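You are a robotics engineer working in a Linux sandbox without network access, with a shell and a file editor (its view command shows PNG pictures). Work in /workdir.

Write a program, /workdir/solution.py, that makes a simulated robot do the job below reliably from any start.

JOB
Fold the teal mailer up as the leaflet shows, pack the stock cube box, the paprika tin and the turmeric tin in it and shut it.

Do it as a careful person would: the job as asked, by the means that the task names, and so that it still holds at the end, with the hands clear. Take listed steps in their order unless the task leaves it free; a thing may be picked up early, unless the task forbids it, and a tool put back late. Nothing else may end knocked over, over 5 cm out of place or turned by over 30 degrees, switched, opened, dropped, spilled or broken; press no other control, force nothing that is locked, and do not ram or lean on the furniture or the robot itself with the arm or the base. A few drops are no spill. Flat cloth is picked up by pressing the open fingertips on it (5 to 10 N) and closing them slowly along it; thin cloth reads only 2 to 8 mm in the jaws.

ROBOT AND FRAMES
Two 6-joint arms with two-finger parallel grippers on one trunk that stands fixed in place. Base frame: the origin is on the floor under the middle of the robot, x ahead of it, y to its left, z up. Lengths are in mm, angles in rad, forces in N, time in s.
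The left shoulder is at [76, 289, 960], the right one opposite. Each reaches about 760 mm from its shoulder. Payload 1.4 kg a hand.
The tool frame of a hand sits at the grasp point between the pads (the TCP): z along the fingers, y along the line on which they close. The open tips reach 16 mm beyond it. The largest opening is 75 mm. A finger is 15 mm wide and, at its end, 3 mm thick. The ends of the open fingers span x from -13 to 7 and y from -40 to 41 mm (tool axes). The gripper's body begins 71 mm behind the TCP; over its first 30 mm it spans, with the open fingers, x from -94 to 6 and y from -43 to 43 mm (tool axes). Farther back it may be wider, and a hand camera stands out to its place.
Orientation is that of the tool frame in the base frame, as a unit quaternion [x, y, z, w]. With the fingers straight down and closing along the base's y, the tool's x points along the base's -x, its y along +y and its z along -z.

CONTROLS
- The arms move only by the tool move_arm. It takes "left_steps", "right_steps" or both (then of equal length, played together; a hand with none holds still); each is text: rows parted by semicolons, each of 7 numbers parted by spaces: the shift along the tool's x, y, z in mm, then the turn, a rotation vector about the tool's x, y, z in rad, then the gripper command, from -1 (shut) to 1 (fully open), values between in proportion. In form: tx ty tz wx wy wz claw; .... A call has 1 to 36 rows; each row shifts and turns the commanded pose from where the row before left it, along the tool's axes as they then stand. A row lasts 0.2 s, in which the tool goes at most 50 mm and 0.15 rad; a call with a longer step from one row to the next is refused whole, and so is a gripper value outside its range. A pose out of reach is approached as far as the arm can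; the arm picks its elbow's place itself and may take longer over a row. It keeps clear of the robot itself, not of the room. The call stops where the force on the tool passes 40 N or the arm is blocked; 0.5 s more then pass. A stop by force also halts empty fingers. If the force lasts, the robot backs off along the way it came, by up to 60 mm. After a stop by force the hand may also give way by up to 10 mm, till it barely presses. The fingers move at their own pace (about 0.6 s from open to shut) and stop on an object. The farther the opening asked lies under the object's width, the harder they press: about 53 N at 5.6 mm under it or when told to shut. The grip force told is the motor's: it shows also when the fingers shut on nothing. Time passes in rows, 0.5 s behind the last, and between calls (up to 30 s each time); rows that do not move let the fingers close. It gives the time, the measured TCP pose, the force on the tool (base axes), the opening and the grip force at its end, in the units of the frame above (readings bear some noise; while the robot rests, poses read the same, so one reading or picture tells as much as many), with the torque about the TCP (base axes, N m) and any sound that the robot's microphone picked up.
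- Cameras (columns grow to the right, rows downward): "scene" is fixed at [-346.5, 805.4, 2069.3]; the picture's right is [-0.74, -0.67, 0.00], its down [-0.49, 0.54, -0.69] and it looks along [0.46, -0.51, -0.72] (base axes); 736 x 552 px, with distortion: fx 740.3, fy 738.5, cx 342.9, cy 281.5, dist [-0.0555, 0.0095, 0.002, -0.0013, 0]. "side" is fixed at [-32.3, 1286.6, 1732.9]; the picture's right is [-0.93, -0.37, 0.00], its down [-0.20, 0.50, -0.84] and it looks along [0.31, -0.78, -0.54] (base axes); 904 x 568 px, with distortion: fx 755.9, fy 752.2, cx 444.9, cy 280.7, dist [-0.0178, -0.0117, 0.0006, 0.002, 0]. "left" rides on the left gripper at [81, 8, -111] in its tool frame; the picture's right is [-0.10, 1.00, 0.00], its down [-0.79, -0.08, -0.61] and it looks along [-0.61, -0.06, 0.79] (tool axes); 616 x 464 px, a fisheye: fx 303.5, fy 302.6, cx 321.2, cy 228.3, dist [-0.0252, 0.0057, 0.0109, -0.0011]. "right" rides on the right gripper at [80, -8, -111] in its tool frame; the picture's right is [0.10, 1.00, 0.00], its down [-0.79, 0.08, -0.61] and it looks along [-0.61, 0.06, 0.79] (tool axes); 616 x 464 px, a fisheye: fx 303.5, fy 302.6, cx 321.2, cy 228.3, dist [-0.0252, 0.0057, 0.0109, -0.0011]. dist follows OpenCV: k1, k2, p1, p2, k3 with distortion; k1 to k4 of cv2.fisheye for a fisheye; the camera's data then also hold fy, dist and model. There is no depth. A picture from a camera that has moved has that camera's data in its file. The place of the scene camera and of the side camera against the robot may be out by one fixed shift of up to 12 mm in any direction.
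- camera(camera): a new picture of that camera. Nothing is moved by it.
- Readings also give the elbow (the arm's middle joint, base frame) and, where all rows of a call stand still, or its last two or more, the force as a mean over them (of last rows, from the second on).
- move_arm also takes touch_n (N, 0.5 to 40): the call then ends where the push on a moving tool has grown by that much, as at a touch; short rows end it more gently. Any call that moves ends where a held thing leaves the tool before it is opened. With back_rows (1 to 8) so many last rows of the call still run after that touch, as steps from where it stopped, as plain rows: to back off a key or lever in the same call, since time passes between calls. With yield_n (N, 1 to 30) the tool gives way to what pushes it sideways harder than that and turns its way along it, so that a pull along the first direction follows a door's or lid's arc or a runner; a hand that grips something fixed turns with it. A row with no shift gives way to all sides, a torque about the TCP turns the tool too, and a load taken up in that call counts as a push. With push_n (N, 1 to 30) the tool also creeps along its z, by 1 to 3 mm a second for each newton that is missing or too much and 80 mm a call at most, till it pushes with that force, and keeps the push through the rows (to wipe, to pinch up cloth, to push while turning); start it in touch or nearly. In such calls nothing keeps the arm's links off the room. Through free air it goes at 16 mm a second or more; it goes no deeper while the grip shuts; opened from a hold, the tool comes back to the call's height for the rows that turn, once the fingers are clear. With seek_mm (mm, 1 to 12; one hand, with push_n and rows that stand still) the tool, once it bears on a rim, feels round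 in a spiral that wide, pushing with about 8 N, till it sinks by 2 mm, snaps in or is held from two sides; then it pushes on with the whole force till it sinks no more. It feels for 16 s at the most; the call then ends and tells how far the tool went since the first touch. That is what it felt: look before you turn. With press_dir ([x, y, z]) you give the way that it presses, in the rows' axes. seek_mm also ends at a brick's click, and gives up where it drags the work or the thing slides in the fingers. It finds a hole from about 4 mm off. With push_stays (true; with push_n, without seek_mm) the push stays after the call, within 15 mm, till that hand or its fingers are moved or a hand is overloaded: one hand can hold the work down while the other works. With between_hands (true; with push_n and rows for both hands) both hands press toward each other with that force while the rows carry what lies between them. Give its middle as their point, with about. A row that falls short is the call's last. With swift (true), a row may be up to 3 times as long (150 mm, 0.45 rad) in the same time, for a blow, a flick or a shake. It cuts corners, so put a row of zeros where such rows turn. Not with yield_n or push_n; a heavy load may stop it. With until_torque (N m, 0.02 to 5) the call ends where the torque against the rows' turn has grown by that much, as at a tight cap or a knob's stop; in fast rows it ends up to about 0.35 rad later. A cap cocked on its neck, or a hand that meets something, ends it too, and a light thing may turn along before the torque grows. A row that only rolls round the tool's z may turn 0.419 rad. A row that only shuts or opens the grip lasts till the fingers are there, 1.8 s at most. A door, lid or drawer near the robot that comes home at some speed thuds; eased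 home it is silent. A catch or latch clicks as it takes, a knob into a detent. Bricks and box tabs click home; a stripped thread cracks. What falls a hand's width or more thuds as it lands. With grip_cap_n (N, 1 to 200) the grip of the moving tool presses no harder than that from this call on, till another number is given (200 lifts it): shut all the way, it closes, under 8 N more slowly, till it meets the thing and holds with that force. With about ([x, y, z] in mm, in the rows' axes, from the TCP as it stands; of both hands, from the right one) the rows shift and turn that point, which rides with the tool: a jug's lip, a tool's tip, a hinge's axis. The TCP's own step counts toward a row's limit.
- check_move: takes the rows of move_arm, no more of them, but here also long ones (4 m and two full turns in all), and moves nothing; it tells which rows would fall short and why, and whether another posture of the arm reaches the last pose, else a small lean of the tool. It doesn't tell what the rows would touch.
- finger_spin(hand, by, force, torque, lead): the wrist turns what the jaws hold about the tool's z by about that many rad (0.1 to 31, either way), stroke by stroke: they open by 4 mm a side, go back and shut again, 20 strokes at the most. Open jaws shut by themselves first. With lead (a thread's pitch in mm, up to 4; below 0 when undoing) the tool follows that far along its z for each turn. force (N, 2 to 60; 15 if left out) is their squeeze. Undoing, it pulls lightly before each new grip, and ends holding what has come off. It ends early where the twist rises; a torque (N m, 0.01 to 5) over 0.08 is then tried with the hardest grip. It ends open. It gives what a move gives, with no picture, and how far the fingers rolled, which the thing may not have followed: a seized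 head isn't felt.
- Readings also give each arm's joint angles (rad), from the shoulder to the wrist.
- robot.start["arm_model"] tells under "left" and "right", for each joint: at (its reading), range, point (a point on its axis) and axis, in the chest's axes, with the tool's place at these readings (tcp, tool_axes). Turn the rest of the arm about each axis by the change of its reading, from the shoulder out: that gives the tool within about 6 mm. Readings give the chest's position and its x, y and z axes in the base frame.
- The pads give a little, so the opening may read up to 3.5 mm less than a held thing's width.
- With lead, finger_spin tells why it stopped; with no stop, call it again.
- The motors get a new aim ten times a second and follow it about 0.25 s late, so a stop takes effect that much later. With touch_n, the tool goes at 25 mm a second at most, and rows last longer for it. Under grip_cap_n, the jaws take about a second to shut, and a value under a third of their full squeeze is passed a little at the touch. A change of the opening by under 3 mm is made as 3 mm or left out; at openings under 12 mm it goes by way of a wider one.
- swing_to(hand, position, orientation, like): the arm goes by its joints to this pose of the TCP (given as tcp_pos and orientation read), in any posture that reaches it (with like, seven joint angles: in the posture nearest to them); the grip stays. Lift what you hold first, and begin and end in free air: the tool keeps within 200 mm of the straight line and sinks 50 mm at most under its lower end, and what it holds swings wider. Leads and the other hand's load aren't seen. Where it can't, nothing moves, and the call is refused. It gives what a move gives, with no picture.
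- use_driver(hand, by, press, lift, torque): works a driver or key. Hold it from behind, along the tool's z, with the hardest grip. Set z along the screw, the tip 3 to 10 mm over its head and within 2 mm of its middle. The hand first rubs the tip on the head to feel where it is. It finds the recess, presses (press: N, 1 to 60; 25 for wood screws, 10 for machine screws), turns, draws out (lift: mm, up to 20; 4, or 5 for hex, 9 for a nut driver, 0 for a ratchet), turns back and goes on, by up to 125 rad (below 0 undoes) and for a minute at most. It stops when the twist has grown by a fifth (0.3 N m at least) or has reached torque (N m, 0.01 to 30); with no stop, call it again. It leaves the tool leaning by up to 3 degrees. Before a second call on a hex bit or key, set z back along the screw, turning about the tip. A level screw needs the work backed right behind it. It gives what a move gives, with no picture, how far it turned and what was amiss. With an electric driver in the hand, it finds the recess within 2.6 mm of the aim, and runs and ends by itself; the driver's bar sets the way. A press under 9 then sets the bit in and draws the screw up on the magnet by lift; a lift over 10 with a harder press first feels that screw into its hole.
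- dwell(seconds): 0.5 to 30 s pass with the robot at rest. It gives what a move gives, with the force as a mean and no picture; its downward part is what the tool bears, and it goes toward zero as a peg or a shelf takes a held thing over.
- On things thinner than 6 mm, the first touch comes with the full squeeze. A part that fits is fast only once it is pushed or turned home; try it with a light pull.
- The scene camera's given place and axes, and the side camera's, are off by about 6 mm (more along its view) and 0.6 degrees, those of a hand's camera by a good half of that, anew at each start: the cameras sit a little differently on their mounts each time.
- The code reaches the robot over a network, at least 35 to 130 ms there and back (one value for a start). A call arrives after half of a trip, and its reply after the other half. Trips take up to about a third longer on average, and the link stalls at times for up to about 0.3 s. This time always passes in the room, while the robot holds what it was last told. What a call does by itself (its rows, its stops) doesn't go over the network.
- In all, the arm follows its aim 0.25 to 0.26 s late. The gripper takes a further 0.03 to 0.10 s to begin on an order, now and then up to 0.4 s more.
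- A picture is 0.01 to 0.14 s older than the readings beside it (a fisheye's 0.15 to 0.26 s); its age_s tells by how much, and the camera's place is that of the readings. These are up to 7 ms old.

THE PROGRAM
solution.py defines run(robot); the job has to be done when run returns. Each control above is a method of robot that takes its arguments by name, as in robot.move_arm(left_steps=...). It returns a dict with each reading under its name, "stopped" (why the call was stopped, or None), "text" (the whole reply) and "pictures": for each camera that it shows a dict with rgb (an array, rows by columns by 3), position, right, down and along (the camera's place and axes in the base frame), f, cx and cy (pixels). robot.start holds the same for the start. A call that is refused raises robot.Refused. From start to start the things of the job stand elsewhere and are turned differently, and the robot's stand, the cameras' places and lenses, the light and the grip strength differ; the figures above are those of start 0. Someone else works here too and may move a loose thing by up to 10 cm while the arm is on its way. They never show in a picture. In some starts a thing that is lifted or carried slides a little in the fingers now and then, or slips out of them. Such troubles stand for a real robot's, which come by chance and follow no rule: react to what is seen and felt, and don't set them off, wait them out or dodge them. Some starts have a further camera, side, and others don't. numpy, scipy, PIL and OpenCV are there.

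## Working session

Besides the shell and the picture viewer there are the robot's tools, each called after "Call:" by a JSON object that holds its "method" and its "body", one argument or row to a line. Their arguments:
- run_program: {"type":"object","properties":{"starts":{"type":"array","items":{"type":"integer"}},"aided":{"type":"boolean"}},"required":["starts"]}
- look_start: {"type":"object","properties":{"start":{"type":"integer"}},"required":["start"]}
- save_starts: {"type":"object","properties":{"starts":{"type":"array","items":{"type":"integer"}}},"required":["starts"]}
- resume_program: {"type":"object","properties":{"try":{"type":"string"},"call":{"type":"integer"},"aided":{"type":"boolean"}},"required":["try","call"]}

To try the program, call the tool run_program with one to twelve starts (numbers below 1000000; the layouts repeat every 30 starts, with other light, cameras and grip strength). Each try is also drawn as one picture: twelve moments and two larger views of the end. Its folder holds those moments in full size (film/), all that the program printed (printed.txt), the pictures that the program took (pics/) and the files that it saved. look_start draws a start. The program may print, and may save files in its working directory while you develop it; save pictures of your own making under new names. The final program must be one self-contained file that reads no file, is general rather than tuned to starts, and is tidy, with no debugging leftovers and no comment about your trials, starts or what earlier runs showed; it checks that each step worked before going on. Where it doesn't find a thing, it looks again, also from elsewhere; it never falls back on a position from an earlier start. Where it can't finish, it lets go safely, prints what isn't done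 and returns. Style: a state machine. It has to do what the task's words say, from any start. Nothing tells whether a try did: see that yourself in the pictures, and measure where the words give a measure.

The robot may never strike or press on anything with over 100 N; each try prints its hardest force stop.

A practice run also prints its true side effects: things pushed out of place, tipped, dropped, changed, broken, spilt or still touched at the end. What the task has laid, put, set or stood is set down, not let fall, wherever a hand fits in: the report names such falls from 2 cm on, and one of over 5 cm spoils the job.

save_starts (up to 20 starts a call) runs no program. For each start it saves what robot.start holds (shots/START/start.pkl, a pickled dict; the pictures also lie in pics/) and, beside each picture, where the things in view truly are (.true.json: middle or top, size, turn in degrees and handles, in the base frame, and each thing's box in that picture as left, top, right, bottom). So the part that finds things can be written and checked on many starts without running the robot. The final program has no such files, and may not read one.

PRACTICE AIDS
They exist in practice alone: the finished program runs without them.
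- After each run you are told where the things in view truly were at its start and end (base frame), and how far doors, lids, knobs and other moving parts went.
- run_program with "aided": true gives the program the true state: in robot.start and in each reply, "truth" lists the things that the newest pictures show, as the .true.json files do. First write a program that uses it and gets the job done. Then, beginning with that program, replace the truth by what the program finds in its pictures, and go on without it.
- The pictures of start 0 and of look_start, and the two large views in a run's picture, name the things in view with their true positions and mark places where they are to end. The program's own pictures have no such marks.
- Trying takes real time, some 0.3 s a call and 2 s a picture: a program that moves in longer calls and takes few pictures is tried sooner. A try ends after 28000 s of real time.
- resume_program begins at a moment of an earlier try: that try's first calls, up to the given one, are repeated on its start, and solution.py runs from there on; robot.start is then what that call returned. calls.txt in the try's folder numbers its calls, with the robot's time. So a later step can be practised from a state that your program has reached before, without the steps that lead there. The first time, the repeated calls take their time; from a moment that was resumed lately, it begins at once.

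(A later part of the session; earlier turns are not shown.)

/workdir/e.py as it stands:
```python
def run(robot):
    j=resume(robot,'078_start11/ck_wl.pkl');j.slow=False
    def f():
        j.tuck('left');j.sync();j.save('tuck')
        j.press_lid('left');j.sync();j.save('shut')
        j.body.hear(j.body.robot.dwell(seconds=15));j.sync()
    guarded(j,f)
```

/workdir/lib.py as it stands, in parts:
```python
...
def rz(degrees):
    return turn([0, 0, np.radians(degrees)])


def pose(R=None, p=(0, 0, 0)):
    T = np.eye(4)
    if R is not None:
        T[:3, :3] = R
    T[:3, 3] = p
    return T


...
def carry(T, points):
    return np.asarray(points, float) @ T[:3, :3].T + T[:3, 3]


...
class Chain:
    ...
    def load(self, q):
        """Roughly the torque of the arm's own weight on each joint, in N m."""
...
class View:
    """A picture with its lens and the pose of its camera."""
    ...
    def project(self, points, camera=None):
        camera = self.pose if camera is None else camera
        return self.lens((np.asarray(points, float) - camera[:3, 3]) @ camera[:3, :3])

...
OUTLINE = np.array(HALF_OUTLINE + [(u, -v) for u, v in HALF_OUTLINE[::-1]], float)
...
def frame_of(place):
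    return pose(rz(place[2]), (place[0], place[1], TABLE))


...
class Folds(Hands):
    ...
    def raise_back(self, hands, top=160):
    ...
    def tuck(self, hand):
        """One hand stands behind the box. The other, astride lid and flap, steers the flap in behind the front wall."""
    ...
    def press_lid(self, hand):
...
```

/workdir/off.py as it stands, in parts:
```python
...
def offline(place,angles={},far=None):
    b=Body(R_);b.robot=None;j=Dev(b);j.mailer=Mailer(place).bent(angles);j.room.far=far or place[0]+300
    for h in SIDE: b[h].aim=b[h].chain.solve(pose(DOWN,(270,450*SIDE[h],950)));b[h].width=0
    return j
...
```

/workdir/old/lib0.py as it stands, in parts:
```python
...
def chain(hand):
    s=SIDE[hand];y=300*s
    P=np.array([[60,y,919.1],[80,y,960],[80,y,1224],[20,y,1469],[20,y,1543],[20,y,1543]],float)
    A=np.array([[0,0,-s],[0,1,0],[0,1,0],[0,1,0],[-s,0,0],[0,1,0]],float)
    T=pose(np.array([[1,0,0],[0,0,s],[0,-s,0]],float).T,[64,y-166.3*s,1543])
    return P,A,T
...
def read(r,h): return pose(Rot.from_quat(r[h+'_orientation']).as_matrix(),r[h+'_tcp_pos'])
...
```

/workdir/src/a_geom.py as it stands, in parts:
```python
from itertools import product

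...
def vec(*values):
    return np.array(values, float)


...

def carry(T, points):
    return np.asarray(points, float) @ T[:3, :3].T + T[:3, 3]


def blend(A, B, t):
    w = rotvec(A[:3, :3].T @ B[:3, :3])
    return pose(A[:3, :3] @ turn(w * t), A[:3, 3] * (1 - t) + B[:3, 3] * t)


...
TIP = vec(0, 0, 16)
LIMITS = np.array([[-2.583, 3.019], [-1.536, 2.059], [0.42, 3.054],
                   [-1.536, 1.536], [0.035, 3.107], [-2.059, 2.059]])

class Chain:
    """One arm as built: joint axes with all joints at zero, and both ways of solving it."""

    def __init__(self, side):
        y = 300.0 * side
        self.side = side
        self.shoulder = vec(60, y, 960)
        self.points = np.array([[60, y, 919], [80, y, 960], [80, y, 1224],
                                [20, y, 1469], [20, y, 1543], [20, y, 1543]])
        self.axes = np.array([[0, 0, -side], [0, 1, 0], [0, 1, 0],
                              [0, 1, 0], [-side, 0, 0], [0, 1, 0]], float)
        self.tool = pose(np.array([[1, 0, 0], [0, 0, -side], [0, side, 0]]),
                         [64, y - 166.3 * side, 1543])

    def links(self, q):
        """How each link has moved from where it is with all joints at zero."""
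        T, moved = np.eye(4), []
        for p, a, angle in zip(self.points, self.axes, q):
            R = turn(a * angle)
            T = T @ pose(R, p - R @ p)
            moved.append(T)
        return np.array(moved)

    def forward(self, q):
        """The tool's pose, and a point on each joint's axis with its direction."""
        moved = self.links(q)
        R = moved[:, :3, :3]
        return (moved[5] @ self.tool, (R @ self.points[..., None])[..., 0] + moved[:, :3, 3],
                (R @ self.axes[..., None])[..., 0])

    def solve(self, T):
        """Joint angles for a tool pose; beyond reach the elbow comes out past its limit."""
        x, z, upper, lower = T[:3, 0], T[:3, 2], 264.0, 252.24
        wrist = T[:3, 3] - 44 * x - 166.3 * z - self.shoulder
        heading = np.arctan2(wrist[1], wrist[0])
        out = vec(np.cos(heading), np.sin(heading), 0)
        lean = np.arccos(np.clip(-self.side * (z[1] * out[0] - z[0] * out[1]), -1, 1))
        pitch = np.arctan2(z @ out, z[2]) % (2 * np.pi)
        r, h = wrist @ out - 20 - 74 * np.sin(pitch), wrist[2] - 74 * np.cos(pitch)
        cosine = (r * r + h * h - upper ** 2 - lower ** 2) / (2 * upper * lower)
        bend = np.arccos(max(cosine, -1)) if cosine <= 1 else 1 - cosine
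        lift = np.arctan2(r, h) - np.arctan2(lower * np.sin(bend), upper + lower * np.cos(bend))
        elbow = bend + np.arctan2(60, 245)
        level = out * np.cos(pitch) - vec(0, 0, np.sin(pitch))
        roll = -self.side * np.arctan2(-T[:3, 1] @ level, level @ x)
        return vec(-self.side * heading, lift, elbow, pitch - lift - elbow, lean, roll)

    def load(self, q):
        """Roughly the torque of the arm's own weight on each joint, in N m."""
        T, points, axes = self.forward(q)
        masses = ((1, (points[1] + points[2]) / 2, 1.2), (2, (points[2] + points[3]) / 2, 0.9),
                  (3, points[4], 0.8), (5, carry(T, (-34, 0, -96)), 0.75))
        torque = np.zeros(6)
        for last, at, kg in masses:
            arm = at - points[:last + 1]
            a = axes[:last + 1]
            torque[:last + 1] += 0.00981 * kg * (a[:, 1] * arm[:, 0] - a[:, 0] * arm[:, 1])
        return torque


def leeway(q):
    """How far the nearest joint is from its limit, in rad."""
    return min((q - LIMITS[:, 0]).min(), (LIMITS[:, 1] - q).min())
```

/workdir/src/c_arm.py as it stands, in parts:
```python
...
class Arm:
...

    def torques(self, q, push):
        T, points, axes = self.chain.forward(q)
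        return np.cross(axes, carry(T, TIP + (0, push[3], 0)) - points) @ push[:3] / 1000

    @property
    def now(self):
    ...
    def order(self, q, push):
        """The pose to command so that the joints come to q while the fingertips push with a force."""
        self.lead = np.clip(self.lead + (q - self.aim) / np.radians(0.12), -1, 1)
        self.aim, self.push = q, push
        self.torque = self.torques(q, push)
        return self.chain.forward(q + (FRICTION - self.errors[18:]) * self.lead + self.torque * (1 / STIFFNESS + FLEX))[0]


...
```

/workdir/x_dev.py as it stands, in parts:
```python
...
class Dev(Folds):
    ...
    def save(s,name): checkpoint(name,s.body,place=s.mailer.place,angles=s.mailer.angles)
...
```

View /workdir/runs/082_start11/film.png

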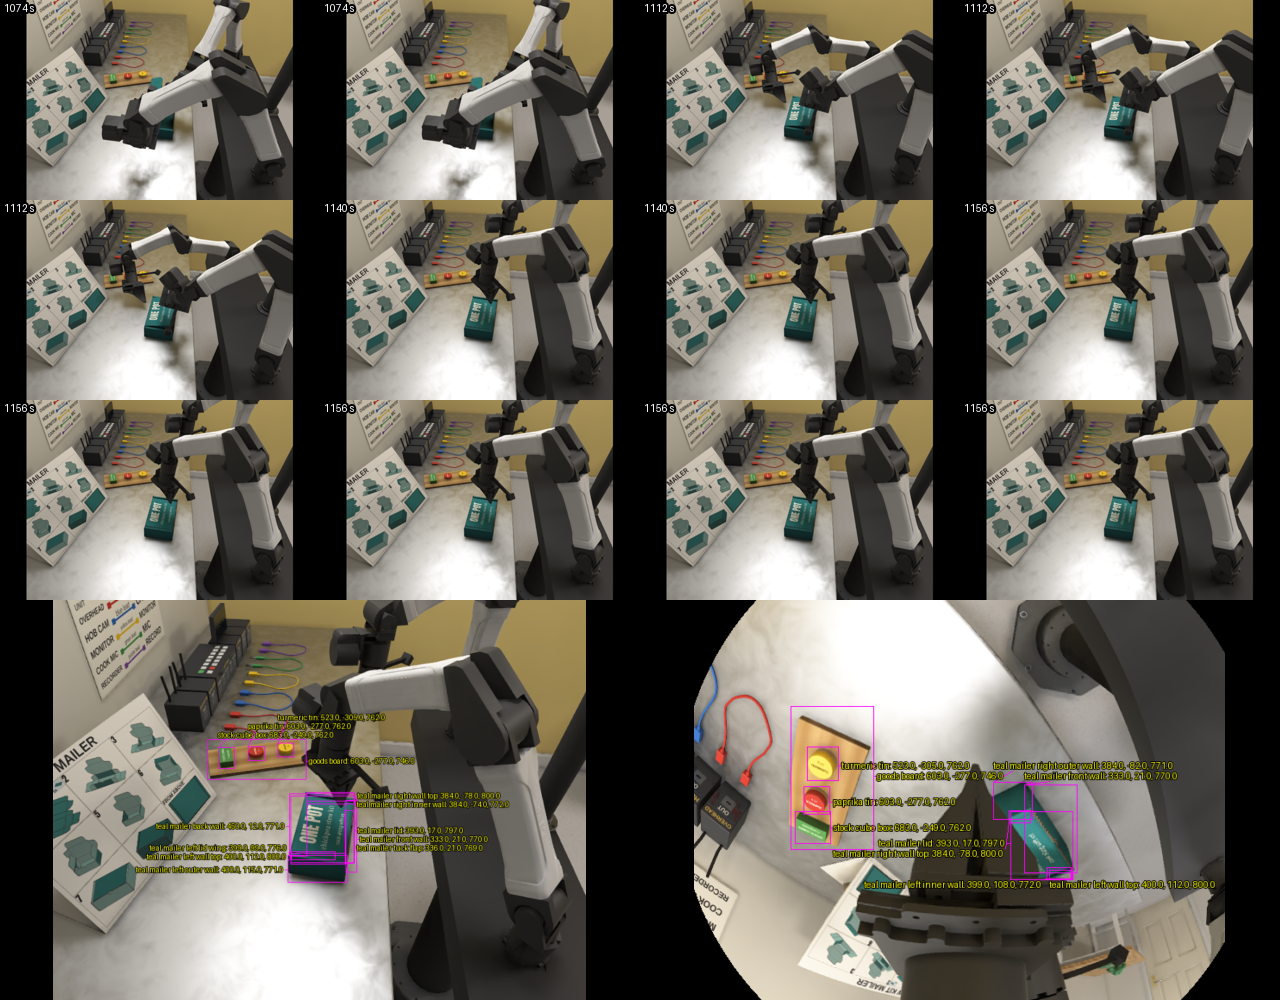

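```bash
cd /workdir
ls shots/11 shots/11/pics; python3 - <<'EOF'
import json,glob
d=json.load(open(glob.glob('shots/11/pics/*scene.true.json')[0]))
print(type(d), d.keys() if isinstance(d,dict) else '')
for t in (d if isinstance(d,list) else d['things']): print({k:v for k,v in t.items() if k in('name','centre','size','yaw','top')})
EOF
cat top.py | head -40
```

```text
shots/11:
pics
start.pkl

shots/11/pics:
000_left.json
000_left.png
000_left.true.json
000_right.json
000_right.png
000_right.true.json
000_scene.json
000_scene.png
000_scene.true.json
000_side.json
000_side.png
000_side.true.json
<class 'dict'> dict_keys(['time_s', 'things'])
{'name': 'teal mailer', 'centre': [364.0, 84.0, 741.0], 'size': [196.0, 118.0, 3.0], 'yaw': -96.0}
{'name': 'stock cube box', 'centre': [683.0, -249.0, 762.0], 'size': [68.0, 36.0, 20.0], 'yaw': -71.0}
{'name': 'teal mailer inside', 'top': [368.0, 84.0, 743.0], 'size': [152.0, 91.0], 'yaw': -96.0}
{'name': 'paprika tin', 'centre': [603.0, -277.0, 762.0], 'size': [44.0, 44.0, 20.0], 'yaw': -71.0}
{'name': 'turmeric tin', 'centre': [523.0, -305.0, 762.0], 'size': [44.0, 44.0, 20.0], 'yaw': -71.0}
{'name': 'teal mailer front wall', 'centre': [277.0, 93.0, 741.0]}
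{'name': 'teal mailer right front ear', 'centre': [265.0, -27.0, 741.0]}
{'name': 'teal mailer right outer wall', 'centre': [351.0, -43.0, 741.0]}
{'name': 'teal mailer right wall top', 'centre': [347.0, -75.0, 741.0]}
{'name': 'teal mailer right inner wall', 'centre': [344.0, -107.0, 741.0]}
{'name': 'teal mailer left front ear', 'centre': [290.0, 214.0, 741.0]}
{'name': 'teal mailer back wall', 'centre': [452.0, 75.0, 741.0]}
{'name': 'teal mailer right back ear', 'centre': [437.0, -45.0, 741.0]}
{'name': 'teal mailer left outer wall', 'centre': [377.0, 211.0, 741.0]}
{'name': 'teal mailer left wall top', 'centre': [381.0, 243.0, 741.0]}
{'name': 'teal mailer left back ear', 'centre': [463.0, 195.0, 741.0]}
from lib import *
import pickle,json,glob
from PIL import Image,ImageDraw
tiles=[]
for s in range(30):
    st=pickle.load(open(f'shots/{s}/start.pkl','rb'));out=[]
    X,Y=np.meshgrid(np.arange(950,50,-3.5),np.arange(560,-480,-3.5),indexing='ij');P=np.stack([X,Y,X*0+741],-1);acc=[]
    for c in('scene','side'):
        v=View(st['pictures'][c]);px=v.project(P).astype(np.float32);acc.append(cv2.remap(v.rgb,px[...,0],px[...,1],cv2.INTER_LINEAR).astype(float))
    a=np.where((acc[0].mean(2)>acc[1].mean(2))[...,None],acc[0],acc[0])
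    a=np.where((acc[0].mean(2)<55)[...,None],acc[1],acc[0])
    im=Image.fromarray(a.astype(np.uint8));d=ImageDraw.Draw(im)
    for x in(200,400,600,800): d.line([(0,(950-x)/3.5),(8,(950-x)/3.5)],fill='red')
    d.line([(560/3.5,245),(560/3.5,257)],fill='red');d.ellipse([(560-100)/3.5-2,550/3.5-2,(560-100)/3.5+2,550/3.5+2],fill='red');d.text((2,2),str(s),fill='yellow');tiles.append(im)
w,h=tiles[0].size;W=Image.new('RGB',(w*6,h*5))
for k,t in enumerate(tiles): W.paste(t,(k%6*w,k//6*h))
W.save('/tmp/top.png');print(W.size)
names=set()
for f in glob.glob('shots/*/pics/*.true.json'): names|={t['name'] for t in json.load(open(f))['things']}
print([n for n in names if 'mailer' not in n])
```

```bash
cd /workdir && cat > lay.py <<'EOF'
import json,glob,numpy as np
EDGE=[292,267,302,295,362,285,271,292,222,362,355,250,250,173,285,295,348,310,215,243,197,348,145,355,222,295,197,267,173,267]
def layout(s):
    T={}
    for f in glob.glob(f'/workdir/shots/{s}/pics/*.true.json'):
        for t in json.load(open(f))['things']: T[t['name']]=t
    m=T['teal mailer'];place=np.array([*m['centre'][:2],(m['yaw']+180)%180-90])
    g={k:T.get(k) for k in('stock cube box','paprika tin','turmeric tin','goods board')}
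    return place,g,EDGE[s]
EOF
cat > /tmp/t.py <<'EOF'
from lib import *
from lay import *
import pickle
from PIL import Image,ImageDraw
tiles=[];S=3.6
for s in range(30):
    st=pickle.load(open(f'shots/{s}/start.pkl','rb'));place,g,edge=layout(s)
    X,Y=np.meshgrid(np.arange(950,100,-S),np.arange(560,-500,-S),indexing='ij');P=np.stack([X,Y,X*0+741],-1);acc=[]
    for c in('scene','side'):
        v=View(st['pictures'][c]);px=v.project(P).astype(np.float32);acc.append(cv2.remap(v.rgb,px[...,0],px[...,1],cv2.INTER_LINEAR).astype(float))
    a=np.where((acc[0].mean(2)<55)[...,None],acc[1],acc[0])
    im=Image.fromarray(a.astype(np.uint8));d=ImageDraw.Draw(im);f=lambda p:((560-p[1])/S,(950-p[0])/S)
    for x in(200,400,600,800): d.line([f((x,560)),f((x,530))],fill='red')
    for y in(400,200,0,-200,-400): d.line([f((100,y)),f((130,y))],fill='red')
    d.line([f(p) for p in carry(frame_of(place),np.c_[OUTLINE,OUTLINE[:,0]*0])],fill='cyan')
    p=g['paprika tin']
    if p:
        B=carry(pose(rz(p['yaw']),p['centre']),[(60,135,0),(-60,135,0),(-60,-135,0),(60,-135,0),(60,135,0)]);d.line([f(q) for q in B],fill='magenta')
    x,y=f((420,50));d.ellipse([x-2,y-2,x+2,y+2],fill='red');d.text((2,2),str(s),fill='yellow');tiles.append(im)
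    print(s,edge,place,p and (p['centre'][:2],p['yaw']),'board ymax %.0f'%B[:,1].max(), 'at x %.0f'%B[B[:,1].argmax(),0])
w,h=tiles[0].size;W=Image.new('RGB',(w*6,h*5))
for k,t in enumerate(tiles): W.paste(t,(k%6*w,k//6*h))
W.save('/tmp/top.png');print(W.size)
EOF
PYTHONPATH=. python3 /tmp/t.py
```

```text
Traceback (most recent call last):
  File "/tmp/t.py", line 1, in <module>
    from lib import *
  File "/workdir/lib.py", line 4, in <module>
    import cv2
ModuleNotFoundError: No module named 'cv2'
```

View /tmp/top.png

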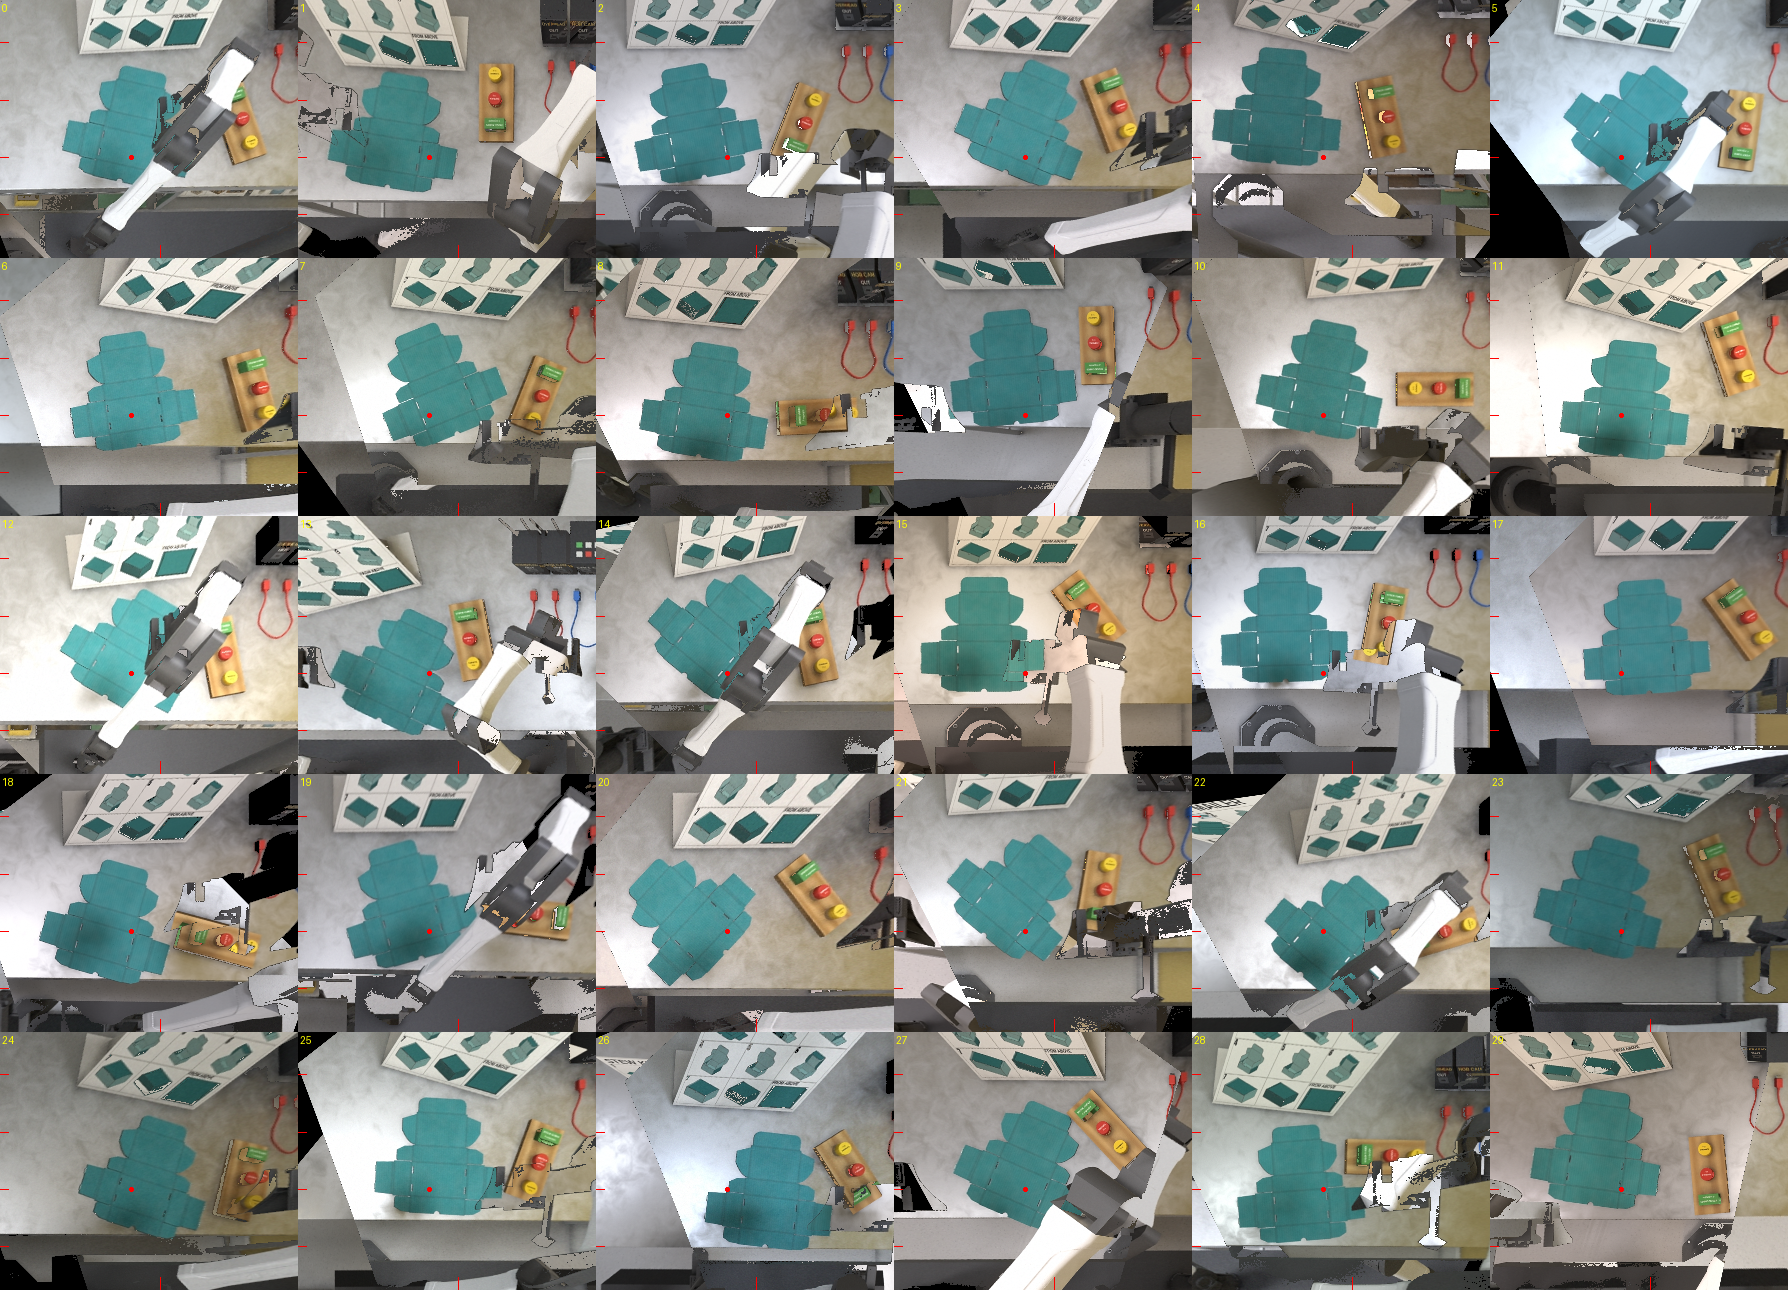

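```bash
cd /workdir && sed -i '1i import sys;sys.path.insert(0,"/workdir")' /tmp/t.py && python3 /tmp/t.py; python3 - <<'EOF'
import json,glob
for s in (0,1,2,5,7,13,22):
    for c in('scene','side'):
        d=json.load(open(f'/workdir/shots/{s}/pics/000_{c}.json'));print(s,c,d['position'],d['along'],d['f'])
EOF
```

```text
0 292 [433. 108. -13.] ([516.0, -275.0], -72.0) board ymax -176 at x 626
1 267 [408. 227.  -9.] ([588.0, -135.0], 90.0) board ymax -75 at x 453
2 302 [439. 197.  10.] ([511.0, -159.0], 68.0) board ymax -53 at x 408
3 295 [451. 131. -23.] ([556.0, -186.0], -70.0) board ymax -83 at x 662
4 362 [502. 274.  -5.] ([548.0, -81.0], -79.0) board ymax 4 at x 669
5 285 [444. 105. -37.] ([484.0, -303.0], 82.0) board ymax -225 at x 359
6 271 [412.  79.   9.] ([490.0, -328.0], -75.0) board ymax -235 at x 605
7 292 [440.  37.  22.] ([464.0, -285.0], -112.0) board ymax -179 at x 361
8 222 [376. 186.  -9.] ([400.0, -204.0], 2.0) board ymax -67 at x 455
9 362 [472. 160.   6.] ([633.0, -137.0], 93.0) board ymax -70 at x 765
10 355 [447. 109. -11.] ([490.0, -297.0], -180.0) board ymax -162 at x 550
11 250 [364.  84.  -6.] ([603.0, -277.0], -71.0) board ymax -176 at x 711
12 250 [429. 129. -30.] ([467.0, -217.0], -80.0) board ymax -134 at x 590
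13 173 [337. 221. -25.] ([511.0, -61.0], -80.0) board ymax 22 at x 634
14 285 [479. 175. -40.] ([493.0, -195.0], -78.0) board ymax -108 at x 613
15 295 [459. 252.   0.] ([621.0, -110.0], -53.0) board ymax 19 at x 693
16 348 [491. 245.   2.] ([576.0, -98.0], -101.0) board ymax -13 at x 455
17 310 [449.   5.   4.] ([590.0, -317.0], -54.0) board ymax -189 at x 664
18 215 [374. 206. -15.] ([381.0, -178.0], -15.0) board ymax -32 at x 358
19 243 [397. 197.  17.] ([426.0, -200.0], 174.0) board ymax -59 at x 380
20 197 [403. 194.  47.] ([520.0, -188.0], -51.0) board ymax -56 at x 587
21 348 [476. 171. -39.] ([539.0, -150.0], 81.0) board ymax -70 at x 415
22 145 [338. 110. -40.] ([393.0, -302.0], 17.0) board ymax -155 at x 411
23 355 [450. 177. -15.] ([597.0, -229.0], -68.0) board ymax -123 at x 700
24 222 [378.  61. -17.] ([437.0, -281.0], -104.0) board ymax -190 at x 321
25 295 [436.  65.  -3.] ([499.0, -260.0], -110.0) board ymax -157 at x 393
26 197 [318. -35.  -6.] ([468.0, -310.0], 123.0) board ymax -186 at x 549
27 267 [413. 109. -24.] ([596.0, -198.0], -47.0) board ymax -62 at x 654
28 173 [333. 170.   5.] ([507.0, -114.0], -1.0) board ymax 22 at x 449
29 267 [464. 185.  -8.] ([451.0, -213.0], 95.0) board ymax -141 at x 580
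(1770, 1185)
0 scene [-346.5, 805.4, 2069.3] [0.4645, -0.5119, -0.7227] 740.3
0 side [-32.3, 1286.6, 1732.9] [0.3103, -0.7834, -0.5386] 755.9
1 scene [4.9, -391.9, 1628.6] [0.3853, 0.4188, -0.8223] 551.5
1 side [39.6, 432.2, 1628.7] [0.4115, -0.4024, -0.8178] 576.2
2 scene [353.0, 621.1, 1610.1] [0.1851, -0.5375, -0.8227] 535.3
2 side [118.6, -553.7, 1610.6] [0.2808, 0.5403, -0.7933] 533.3
5 scene [78.6, 553.3, 1982.9] [0.3137, -0.4266, -0.8483] 740.3
5 side [366.3, 697.3, 1424.2] [0.1889, -0.7514, -0.6322] 614.6
7 scene [322.4, 529.5, 1513.9] [0.2013, -0.6166, -0.7611] 538.3
7 side [-91.0, 719.0, 2199.2] [0.3309, -0.463, -0.8223] 755.9
13 scene [137.4, -1022.5, 2277.2] [0.1182, 0.5869, -0.801] 740.3
13 side [246.7, -579.0, 1682.4] [0.0917, 0.5422, -0.8352] 524.9
22 scene [1.2, 596.2, 1878.0] [0.2729, -0.4817, -0.8328] 740.3
22 side [752.6, -669.7, 1412.6] [-0.4649, 0.6182, -0.6338] 649.9
```

```bash
cd /workdir && python3 - <<'EOF'
from lay import *
for s in range(30):
    place,g,e=layout(s);o=[]
    for k in('stock cube box','paprika tin','turmeric tin'):
        t=g[k]
        if not t: o.append('   ?');continue
        d=np.array(t['centre'][:2])-(60,-300);o.append(f'{np.hypot(*d):.0f}')
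        if k[0]=='s': a=(t['yaw']+90-np.degrees(np.arctan2(d[1],d[0]))+90)%180-90;o[-1]+=f' (short axis off radial {a:.0f})'
    print(s,*o)
EOF
```

```text
0 539 (short axis off radial 13) 457 375
1 473 (short axis off radial -20) 553 635
2 410 (short axis off radial -47) 473 541
3 593 (short axis off radial 6) 509 425
4 617 (short axis off radial -11) 535 452
5 340 (short axis off radial -10) 424 508
6 512 (short axis off radial 16) 431 351
7 482 (short axis off radial -20) 404 328
8 383 (short axis off radial 64) 353 344
9 513 (short axis off radial -15) 596 679
10 438 (short axis off radial -79) 430 439
11 625 (short axis off radial 14) 543 463
12 501 (short axis off radial -1) 415 330
13 591 (short axis off radial -15) 510 430
14 530 (short axis off radial -1) 446 361
15 674 (short axis off radial 16) 592 512
16 627 (short axis off radial -28) 554 484
17 600 (short axis off radial 33) 530 466
18 399 (short axis off radial 44) 343 303
19 357 (short axis off radial 81) 379 418
20 551 (short axis off radial 22) 473 398
21 428 (short axis off radial -32) 502 579
22 319 (short axis off radial -87) 333 368
23 624 (short axis off radial 13) 542 460
24 459 (short axis off radial -14) 377 297
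25 519 (short axis off radial -21) 441 367
26 342 (short axis off radial 42) 408 480
27 619 (short axis off radial 28) 546 475
28 524 (short axis off radial 58) 484 457
29 317 (short axis off radial -10) 401 485
```

```bash
cd /workdir && grep -h -E "^ *(plan|pinch)" runs/03[0-5]*/printed.txt runs/06[0-9]*/printed.txt runs/07[0-8]*/printed.txt | cut -c1-190 | sed 's/ F=.*//' | tail -42; cat > /tmp/t.py <<'EOF'
exec(open('off.py').read())
import cProfile,pstats
j=offline((364,84,-6),{'left wing':18},700)
cProfile.run("j.raise_back(['left'])",'/tmp/p');pstats.Stats('/tmp/p').sort_stats('cumtime').print_stats(22)
EOF
OMP_NUM_THREADS=1 python3 /tmp/t.py | cut -c1-130 | grep -v '^$'
```

```text
  plan right 3.4 lean=37 skew=22 roll=-8 end lean=42 end skew=15 height=22 hold u=1 apart=31 hold heading=-69 hold back=-18 hold left=29 
  plan right 7.7 lean=48 skew=16 roll=7 end lean=52 end skew=-40 height=24 hold u=-5 apart=29 hold heading=-94 hold back=-13 hold left=24 
  plan grip left 7.6 [25 15] M(371,97,-12)
  plan right 4.8 heading=61 back=-49 left=-8 v=-12 hold u=-22 apart=87 hold heading=-79 hold back=1 hold left=35 M(457,86,0) B=92 
  plan grip left 5.1 [65 116] 
  plan right 2.6 heading=100 back=-47 left=-12 end back=-33 end left=-38 v=-3 hold u=15 apart=69 hold heading=-79 hold back=-11 hold left=35 
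  plan pin left 1.4 [78 -15 -22 52] M(457,86,0)
  plan grip right 0.6 [43 28] 
  plan left 5.2 heading=-66 back=-46 left=21 end back=-32 end left=36 v=2 hold u=16 apart=91 hold heading=92 hold back=-11 hold left=-34 M(459,83,0) B=90 
  plan right 4.3 heading=73 back=-44 left=-20 end back=-30 end left=-41 v=25 hold u=-18 apart=39 hold heading=-74 hold back=-2 hold left=41 M(459,83,0)
  plan left 2.8 heading=-77 back=-47 left=17 end back=-29 end left=46 v=-26 hold u=14 apart=37 hold heading=91 hold back=-5 hold left=-42
  plan grip right 5.9 [79 82] M(500,84,0)
  plan left -0.1 lean=52 skew=-19 roll=21 end lean=47 end skew=-45 height=25 hold u=-9 apart=45 hold heading=63 hold back=-12 hold left=-19 M(439,49,-1) B=88 
  plan left 5.7 lean=50 skew=26 roll=21 end lean=45 end skew=20 height=23 hold u=10 apart=42 hold heading=93 hold back=-12 hold left=-25 eLB=89 
  plan right 4.0 lean=49 skew=4 roll=16 end lean=50 end skew=-38 height=23 hold u=8 apart=34 hold heading=-87 hold back=-13 hold left=23 eLF=86 
  plan right 6.7 lean=47 skew=37 roll=25 end lean=43 end skew=19 height=25 hold u=2 apart=29 hold heading=-81 hold back=-9 hold left=14 eRB=83 wL=20 
  plan pin right 9.3 [11 10 -23 46] M(440,49,-1) eLF=86 eRF=80 eRB=83 wL=20 
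  plan grip left 0.3 [82 43] 
  plan right 7.6 lean=47 low tilt=-9 tilt=-24 u=-5 hold u=-2 apart=34 hold heading=-52 hold back=-15 hold left=28 M(444,50,0) eLB=89 
  plan right 4.1 lean=44 low tilt=-21 tilt=-36 u=-5 hold u=-2 apart=46 hold heading=-50 hold back=-14 hold left=34 M(444,50,0)
  plan pin left 4.0 [7 29 -14 48] M(480,20,-4)
  plan grip right -10.6 [93 54] 
  plan left -0.3 lean=46 low tilt=-3 tilt=-27 u=5 hold u=-5 apart=29 hold heading=92 hold back=-18 hold left=-42 M(484,24,-4) 
  plan right 4.1 lean=44 low tilt=-21 tilt=-36 u=-5 hold u=-2 apart=46 hold heading=-50 hold back=-14 hold left=34 M(444,50,0)
  plan right 4.1 lean=44 low tilt=-21 tilt=-36 u=-5 hold u=-2 apart=46 hold heading=-50 hold back=-14 hold left=34 M(444,50,0)
  plan pin left 8.4 [17 -4 -28 46] M(446,50,0)
  plan grip right 0.2 [91 80] 
  plan left -0.5 lean=47 low tilt=-13 tilt=-40 u=3 hold u=0 apart=26 hold heading=87 hold back=-8 hold left=-42 M(450,51,-1) oL=10 
  plan grip left 7.2 [30 33] M(446,50,0)
  plan left 7.2 lean=41 along=187 hold u=-15 apart=42 hold heading=60 hold back=-13 hold left=-15 M(419,30,0) eRB=90 
  plan pin left 11.5 [13 3 -24 45] wL=-3 
  plan grip right 0.2 [88 77] 
  plan left -4.9 lean=42 low tilt=-17 tilt=-23 u=1 hold u=-17 apart=52 hold heading=99 hold back=-19 hold left=-29 M(423,28,0) 
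  plan left -1.5 lean=43 low tilt=-4 tilt=-23 u=2 hold u=-12 apart=42 hold heading=79 hold back=-13 hold left=-36 M(428,16,-4)
  plan right -0.9 tilt=50 along=172 lean=18 hold u=-25 apart=79 hold heading=4 hold back=-19 hold left=54 eRB=90 tL=85 iL=94 wL=-3 
  plan grip left 6.1 [36 48] M(429,15,-4)
  plan right 7.9 tilt=46 along=168 lean=10 hold u=-4 apart=28 hold heading=0 hold back=-34 hold left=-1 M(391,12,-1) eRF=90 
  plan left 6.6 lean=49 along=70 apart=17 hold heading=1 hold back=-27 hold left=-1 hold u=-8 M(392,12,-1)
  plan left 4.8 tilt=61 along=14 lean=-10 B=89 lid=-10 flap=68 
  plan left -1.9 tilt=45 along=169 lean=16 hold u=-5 apart=12 hold heading=29 hold back=-32 hold left=-10 eRF=90 
  plan left 3.8 tilt=61 along=19 lean=7 hold u=-5 apart=26 hold heading=1 hold back=-33 hold left=1 M(395,13,-2)
  plan left 5.4 tilt=48 along=-172 lean=7 hold u=1 apart=21 hold heading=0 hold back=-39 hold left=0 lid=2 flap=68 
   plan left 8.1 low lean=53 lean=68 skew=-14 roll=-2 end lean=44 end skew=16 hold u=2 apart=23 hold heading=92 hold back=-44 hold
Sun Dec 27 01:25:23 2026    /tmp/p
         2518176 function calls (2489567 primitive calls) in 3.479 seconds
   Ordered by: cumulative time
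   List reduced from 171 to 22 due to restriction <22>
   ncalls  tottime  percall  cumtime  percall filename:lineno(function)
        1    0.000    0.000    3.479    3.479 {built-in method builtins.exec}
        1    0.000    0.000    3.479    3.479 <string>:1(<module>)
        1    0.000    0.000    3.479    3.479 <string>:1255(raise_back)
        1    0.000    0.000    3.479    3.479 <string>:993(fold)
        1    0.000    0.000    3.479    3.479 <string>:931(plan)
        1    0.003    0.003    3.472    3.472 <string>:752(best)
       87    0.014    0.000    3.469    0.040 <string>:757(cost)
       87    0.026    0.000    3.178    0.037 <string>:731(margins)
     4002    0.099    0.000    2.095    0.001 <string>:706(gaps)
     6525    0.125    0.000    0.788    0.000 <string>:662(balls)
     2349    0.010    0.000    0.766    0.000 <string>:720(ordered)
     8874    0.219    0.000    0.693    0.000 <string>:105(links)
     4002    0.023    0.000    0.603    0.000 <string>:624(cloud)
     8004    0.267    0.000    0.574    0.000 <string>:676(gap_to_points)
59742/31135    0.130    0.000    0.502    0.000 <string>:607(fold)
    87938    0.043    0.000    0.437    0.000 <string>:21(turn)
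    75680    0.372    0.000    0.372    0.000 {method 'reduce' of 'numpy.ufunc' objects}
    87938    0.371    0.000    0.371    0.000 {Rodrigues}
   126618    0.127    0.000    0.340    0.000 <string>:41(pose)
     2349    0.017    0.000    0.328    0.000 <string>:332(torques)
       89    0.012    0.000    0.280    0.003 <string>:1262(build)
       88    0.002    0.000    0.279    0.003 <string>:935(moments)
```

```bash
cd /workdir && cp -r src old/src_ctx8 && python3 - <<'EOF'
s=open('src/a_geom.py').read()
s=s.replace('''def carry(T, points):
    return np.asarray(points, float) @ T[:3, :3].T + T[:3, 3]
''','''def carry(T, points):
    """Points moved by a pose, or by each of a stack of poses."""
    points = np.asarray(points, float)
    if T.ndim == 2:
        return points @ T[:3, :3].T + T[:3, 3]
    moved = np.atleast_2d(points) @ T[..., :3, :3].swapaxes(-1, -2) + T[..., None, :3, 3]
    return moved[..., 0, :] if points.ndim == 1 else moved
''')
i=s.index('class Chain:');k=s.index('def leeway')
s=s[:i]+'''class Chain:
    """One arm as built: joint axes with all joints at zero, and both ways of solving it. Poses and joints may come in stacks."""

    def __init__(self, side):
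        y = 300.0 * side
        self.side = side
        self.shoulder = vec(60, y, 960)
        self.points = np.array([[60, y, 919], [80, y, 960], [80, y, 1224],
                                [20, y, 1469], [20, y, 1543], [20, y, 1543]])
        self.axes = np.array([[0, 0, -side], [0, 1, 0], [0, 1, 0],
                              [0, 1, 0], [-side, 0, 0], [0, 1, 0]], float)
        self.tool = pose(np.array([[1, 0, 0], [0, 0, -side], [0, side, 0]]),
                         [64, y - 166.3 * side, 1543])
        self.twists = np.zeros((6, 4, 4))
        self.twists[:, :3, :3] = np.cross(np.eye(3), self.axes[:, None])
        self.twists[:, :3, 3] = np.cross(self.points, self.axes)

    def links(self, q):
        """How each link has moved from where it is with all joints at zero."""
        q = np.asarray(q).T[..., None, None]
        twists = self.twists if q.ndim == 3 else self.twists[:, None]
        return np.array(list(accumulate(np.eye(4) + np.sin(q) * twists + (1 - np.cos(q)) * (twists @ twists), np.matmul)))

    def forward(self, q):
        """The tool's pose, and a point on each joint's axis with its direction."""
        moved = self.links(q)
        R = np.moveaxis(moved, 0, -3)[..., :3, :]
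        return (moved[5] @ self.tool, (R[..., :3] @ self.points[..., None])[..., 0] + R[..., 3],
                (R[..., :3] @ self.axes[..., None])[..., 0])

    def solve(self, T):
        """Joint angles for a tool pose; beyond reach the elbow comes out past its limit."""
        (x, y, z, _), upper, lower = T[..., :3, :].T, 264.0, 252.24
        wrist = (T[..., :3, 3] - self.shoulder).T - 44 * x - 166.3 * z
        heading = np.arctan2(wrist[1], wrist[0])
        c, s = np.cos(heading), np.sin(heading)
        lean = np.arccos(np.clip(-self.side * (z[1] * c - z[0] * s), -1, 1))
        pitch = np.arctan2(z[0] * c + z[1] * s, z[2]) % (2 * np.pi)
        r, h = np.hypot(wrist[0], wrist[1]) - 20 - 74 * np.sin(pitch), wrist[2] - 74 * np.cos(pitch)
        cosine = (r * r + h * h - upper ** 2 - lower ** 2) / (2 * upper * lower)
        bend = np.arccos(np.clip(cosine, -1, 1)) + np.minimum(0, 1 - cosine)
        lift = np.arctan2(r, h) - np.arctan2(lower * np.sin(bend), upper + lower * np.cos(bend))
        elbow = bend + np.arctan2(60, 245)
        level = np.array([c * np.cos(pitch), s * np.cos(pitch), -np.sin(pitch)])
        roll = -self.side * np.arctan2(-(y * level).sum(0), (x * level).sum(0))
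        return np.array([-self.side * heading, lift, elbow, pitch - lift - elbow, lean, roll]).T

    def load(self, q):
        """Roughly the torque of the arm's own weight on each joint, in N m."""
        T, points, axes = self.forward(q)
        masses = ((1, (points[1] + points[2]) / 2, 1.2), (2, (points[2] + points[3]) / 2, 0.9),
                  (3, points[4], 0.8), (5, carry(T, (-34, 0, -96)), 0.75))
        torque = np.zeros(6)
        for last, at, kg in masses:
            arm = at - points[:last + 1]
            a = axes[:last + 1]
            torque[:last + 1] += 0.00981 * kg * (a[:, 1] * arm[:, 0] - a[:, 0] * arm[:, 1])
        return torque

    def torques(self, q, push):
        """Joint torques for a force at the fingertips; its fourth entry tells how far off their middle it acts."""
        T, points, axes = self.forward(q)
        tip = carry(T, TIP) + T[..., :3, 1] * push[..., 3:]
        return (np.cross(axes, tip[..., None, :] - points) * push[..., None, :3]).sum(-1) / 1000


def leeway(q):
    """How far the nearest joint is from its limit, in rad."""
    return np.minimum(q - LIMITS[:, 0], LIMITS[:, 1] - q).min(-1)
'''
s=s.replace('from itertools import product','from itertools import accumulate, product')
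open('src/a_geom.py','w').write(s)
s=open('src/c_arm.py').read()
s=s.replace('''    def torques(self, q, push):
        T, points, axes = self.chain.forward(q)
        return np.cross(axes, carry(T, TIP + (0, push[3], 0)) - points) @ push[:3] / 1000

''','').replace("self.torques(q, push)","self.chain.torques(q, push)")
open('src/c_arm.py','w').write(s)
EOF
cat > /tmp/t.py <<'EOF'
import numpy as np,time
A={};exec(open('old/src_ctx8/a_geom.py').read(),A);exec(open('old/src_ctx8/b_cam.py').read(),A);exec(open('old/src_ctx8/c_arm.py').read(),A)
B={};exec(open('src/a_geom.py').read(),B)
rng=np.random.default_rng(0)
for s in(1,-1):
    a,b=A['Chain'](s),B['Chain'](s);Q=rng.uniform(*A['LIMITS'].T,size=(20,6));P=rng.normal(size=(20,4))*10
    T,p,ax=b.forward(Q);print(max(np.abs(x-y[i]).max() for i in range(20) for x,y in zip(a.forward(Q[i]),(T,p,ax))),max(np.abs(x-y).max() for x,y in zip(a.forward(Q[0]),b.forward(Q[0]))))
    T[:5,:3,3]*=1.5
    print(np.abs(b.solve(T)-[a.solve(t) for t in T]).max(),np.abs(b.solve(T[0])-a.solve(T[0])).max())
    class X: chain=a
    print(np.abs(b.torques(Q,P)-[A['Arm'].torques(X,q,p) for q,p in zip(Q,P)]).max(),np.abs(b.torques(Q[0],P[0])-A['Arm'].torques(X,Q[0],P[0])).max())
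for c in(a,b):
    t=time.time()
    for _ in range(1000): c.forward(Q[0]);c.solve(T[0])
    print(time.time()-t)
EOF
python3 /tmp/t.py; python3 - <<'EOF'
from PIL import Image
import json,glob
# close-ups of goods
out=[]
for s in range(30):
    f=f'/workdir/shots/{s}/pics/000_right'
    T={t['name']:t for t in json.load(open(f+'.true.json'))['things']}
    if all(k in T for k in('stock cube box','paprika tin','turmeric tin')):
        B=[T[k].get('box') or T[k].get('pixels') for k in('stock cube box','paprika tin','turmeric tin')]
        if s<3: print(T['paprika tin'])
        if B[0] is None: continue
        x=(min(b[0] for b in B)+max(b[2] for b in B))/2;y=(min(b[1] for b in B)+max(b[3] for b in B))/2
        out.append(Image.open(f+'.png').convert('RGB').crop((x-100,y-100,x+100,y+100)).resize((400,400),Image.LANCZOS))
print(len(out))
W=Image.new('RGB',(1600,800))
for k,i in enumerate(out[:8]): W.paste(i,(k%4*400,k//4*400))
W.save('/tmp/g.png')
EOF
```

```text
7.958078640513122e-13 2.2737367544323206e-13
7.105427357601002e-15 7.105427357601002e-15
1.865174681370263e-14 1.5543122344752192e-15
7.958078640513122e-13 7.958078640513122e-13
3.1086244689504383e-15 1.7763568394002505e-15
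1.509903313490213e-14 8.881784197001252e-15
0.09319400787353516
0.052703142166137695
{'name': 'paprika tin', 'centre': [516.0, -275.0, 762.0], 'size': [44.0, 44.0, 20.0], 'yaw': -72.0, 'tilt': 0, 'foot_top_z': [752.0, 772.0]}
{'name': 'paprika tin', 'centre': [588.0, -135.0, 762.0], 'size': [44.0, 44.0, 20.0], 'yaw': 90.0, 'tilt': 0, 'foot_top_z': [752.0, 772.0]}Traceback (most recent call last):
  File "<stdin>", line 12, in <module>
  File "<stdin>", line 12, in <genexpr>
TypeError: 'NoneType' object is not subscriptable
```

```bash
cd /workdir && cat > /tmp/t.py <<'EOF'
exec(open('lib.py').read())
from PIL import Image
import pickle
exec(open('lay.py').read())
out=[]
for s in range(30):
    st=pickle.load(open(f'shots/{s}/start.pkl','rb'));v=View(st['pictures']['right']);_,g,_=layout(s)
    c=g['paprika tin']['centre'];x,y=v.project(c);d=np.linalg.norm(c-v.pose[:3,3])
    if 80<x<540 and 50<y<215: out.append((d,Image.fromarray(v.rgb).crop((x-110,y-110,x+110,y+110)).resize((400,400),Image.LANCZOS)))
out.sort(key=lambda t:t[0]);print(len(out))
W=Image.new('RGB',(1600,800))
for k,(d,i) in enumerate(out[:8]): W.paste(i,(k%4*400,k//4*400))
W.save('/tmp/g.png')
EOF
python3 /tmp/t.py
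```

```text
6
```

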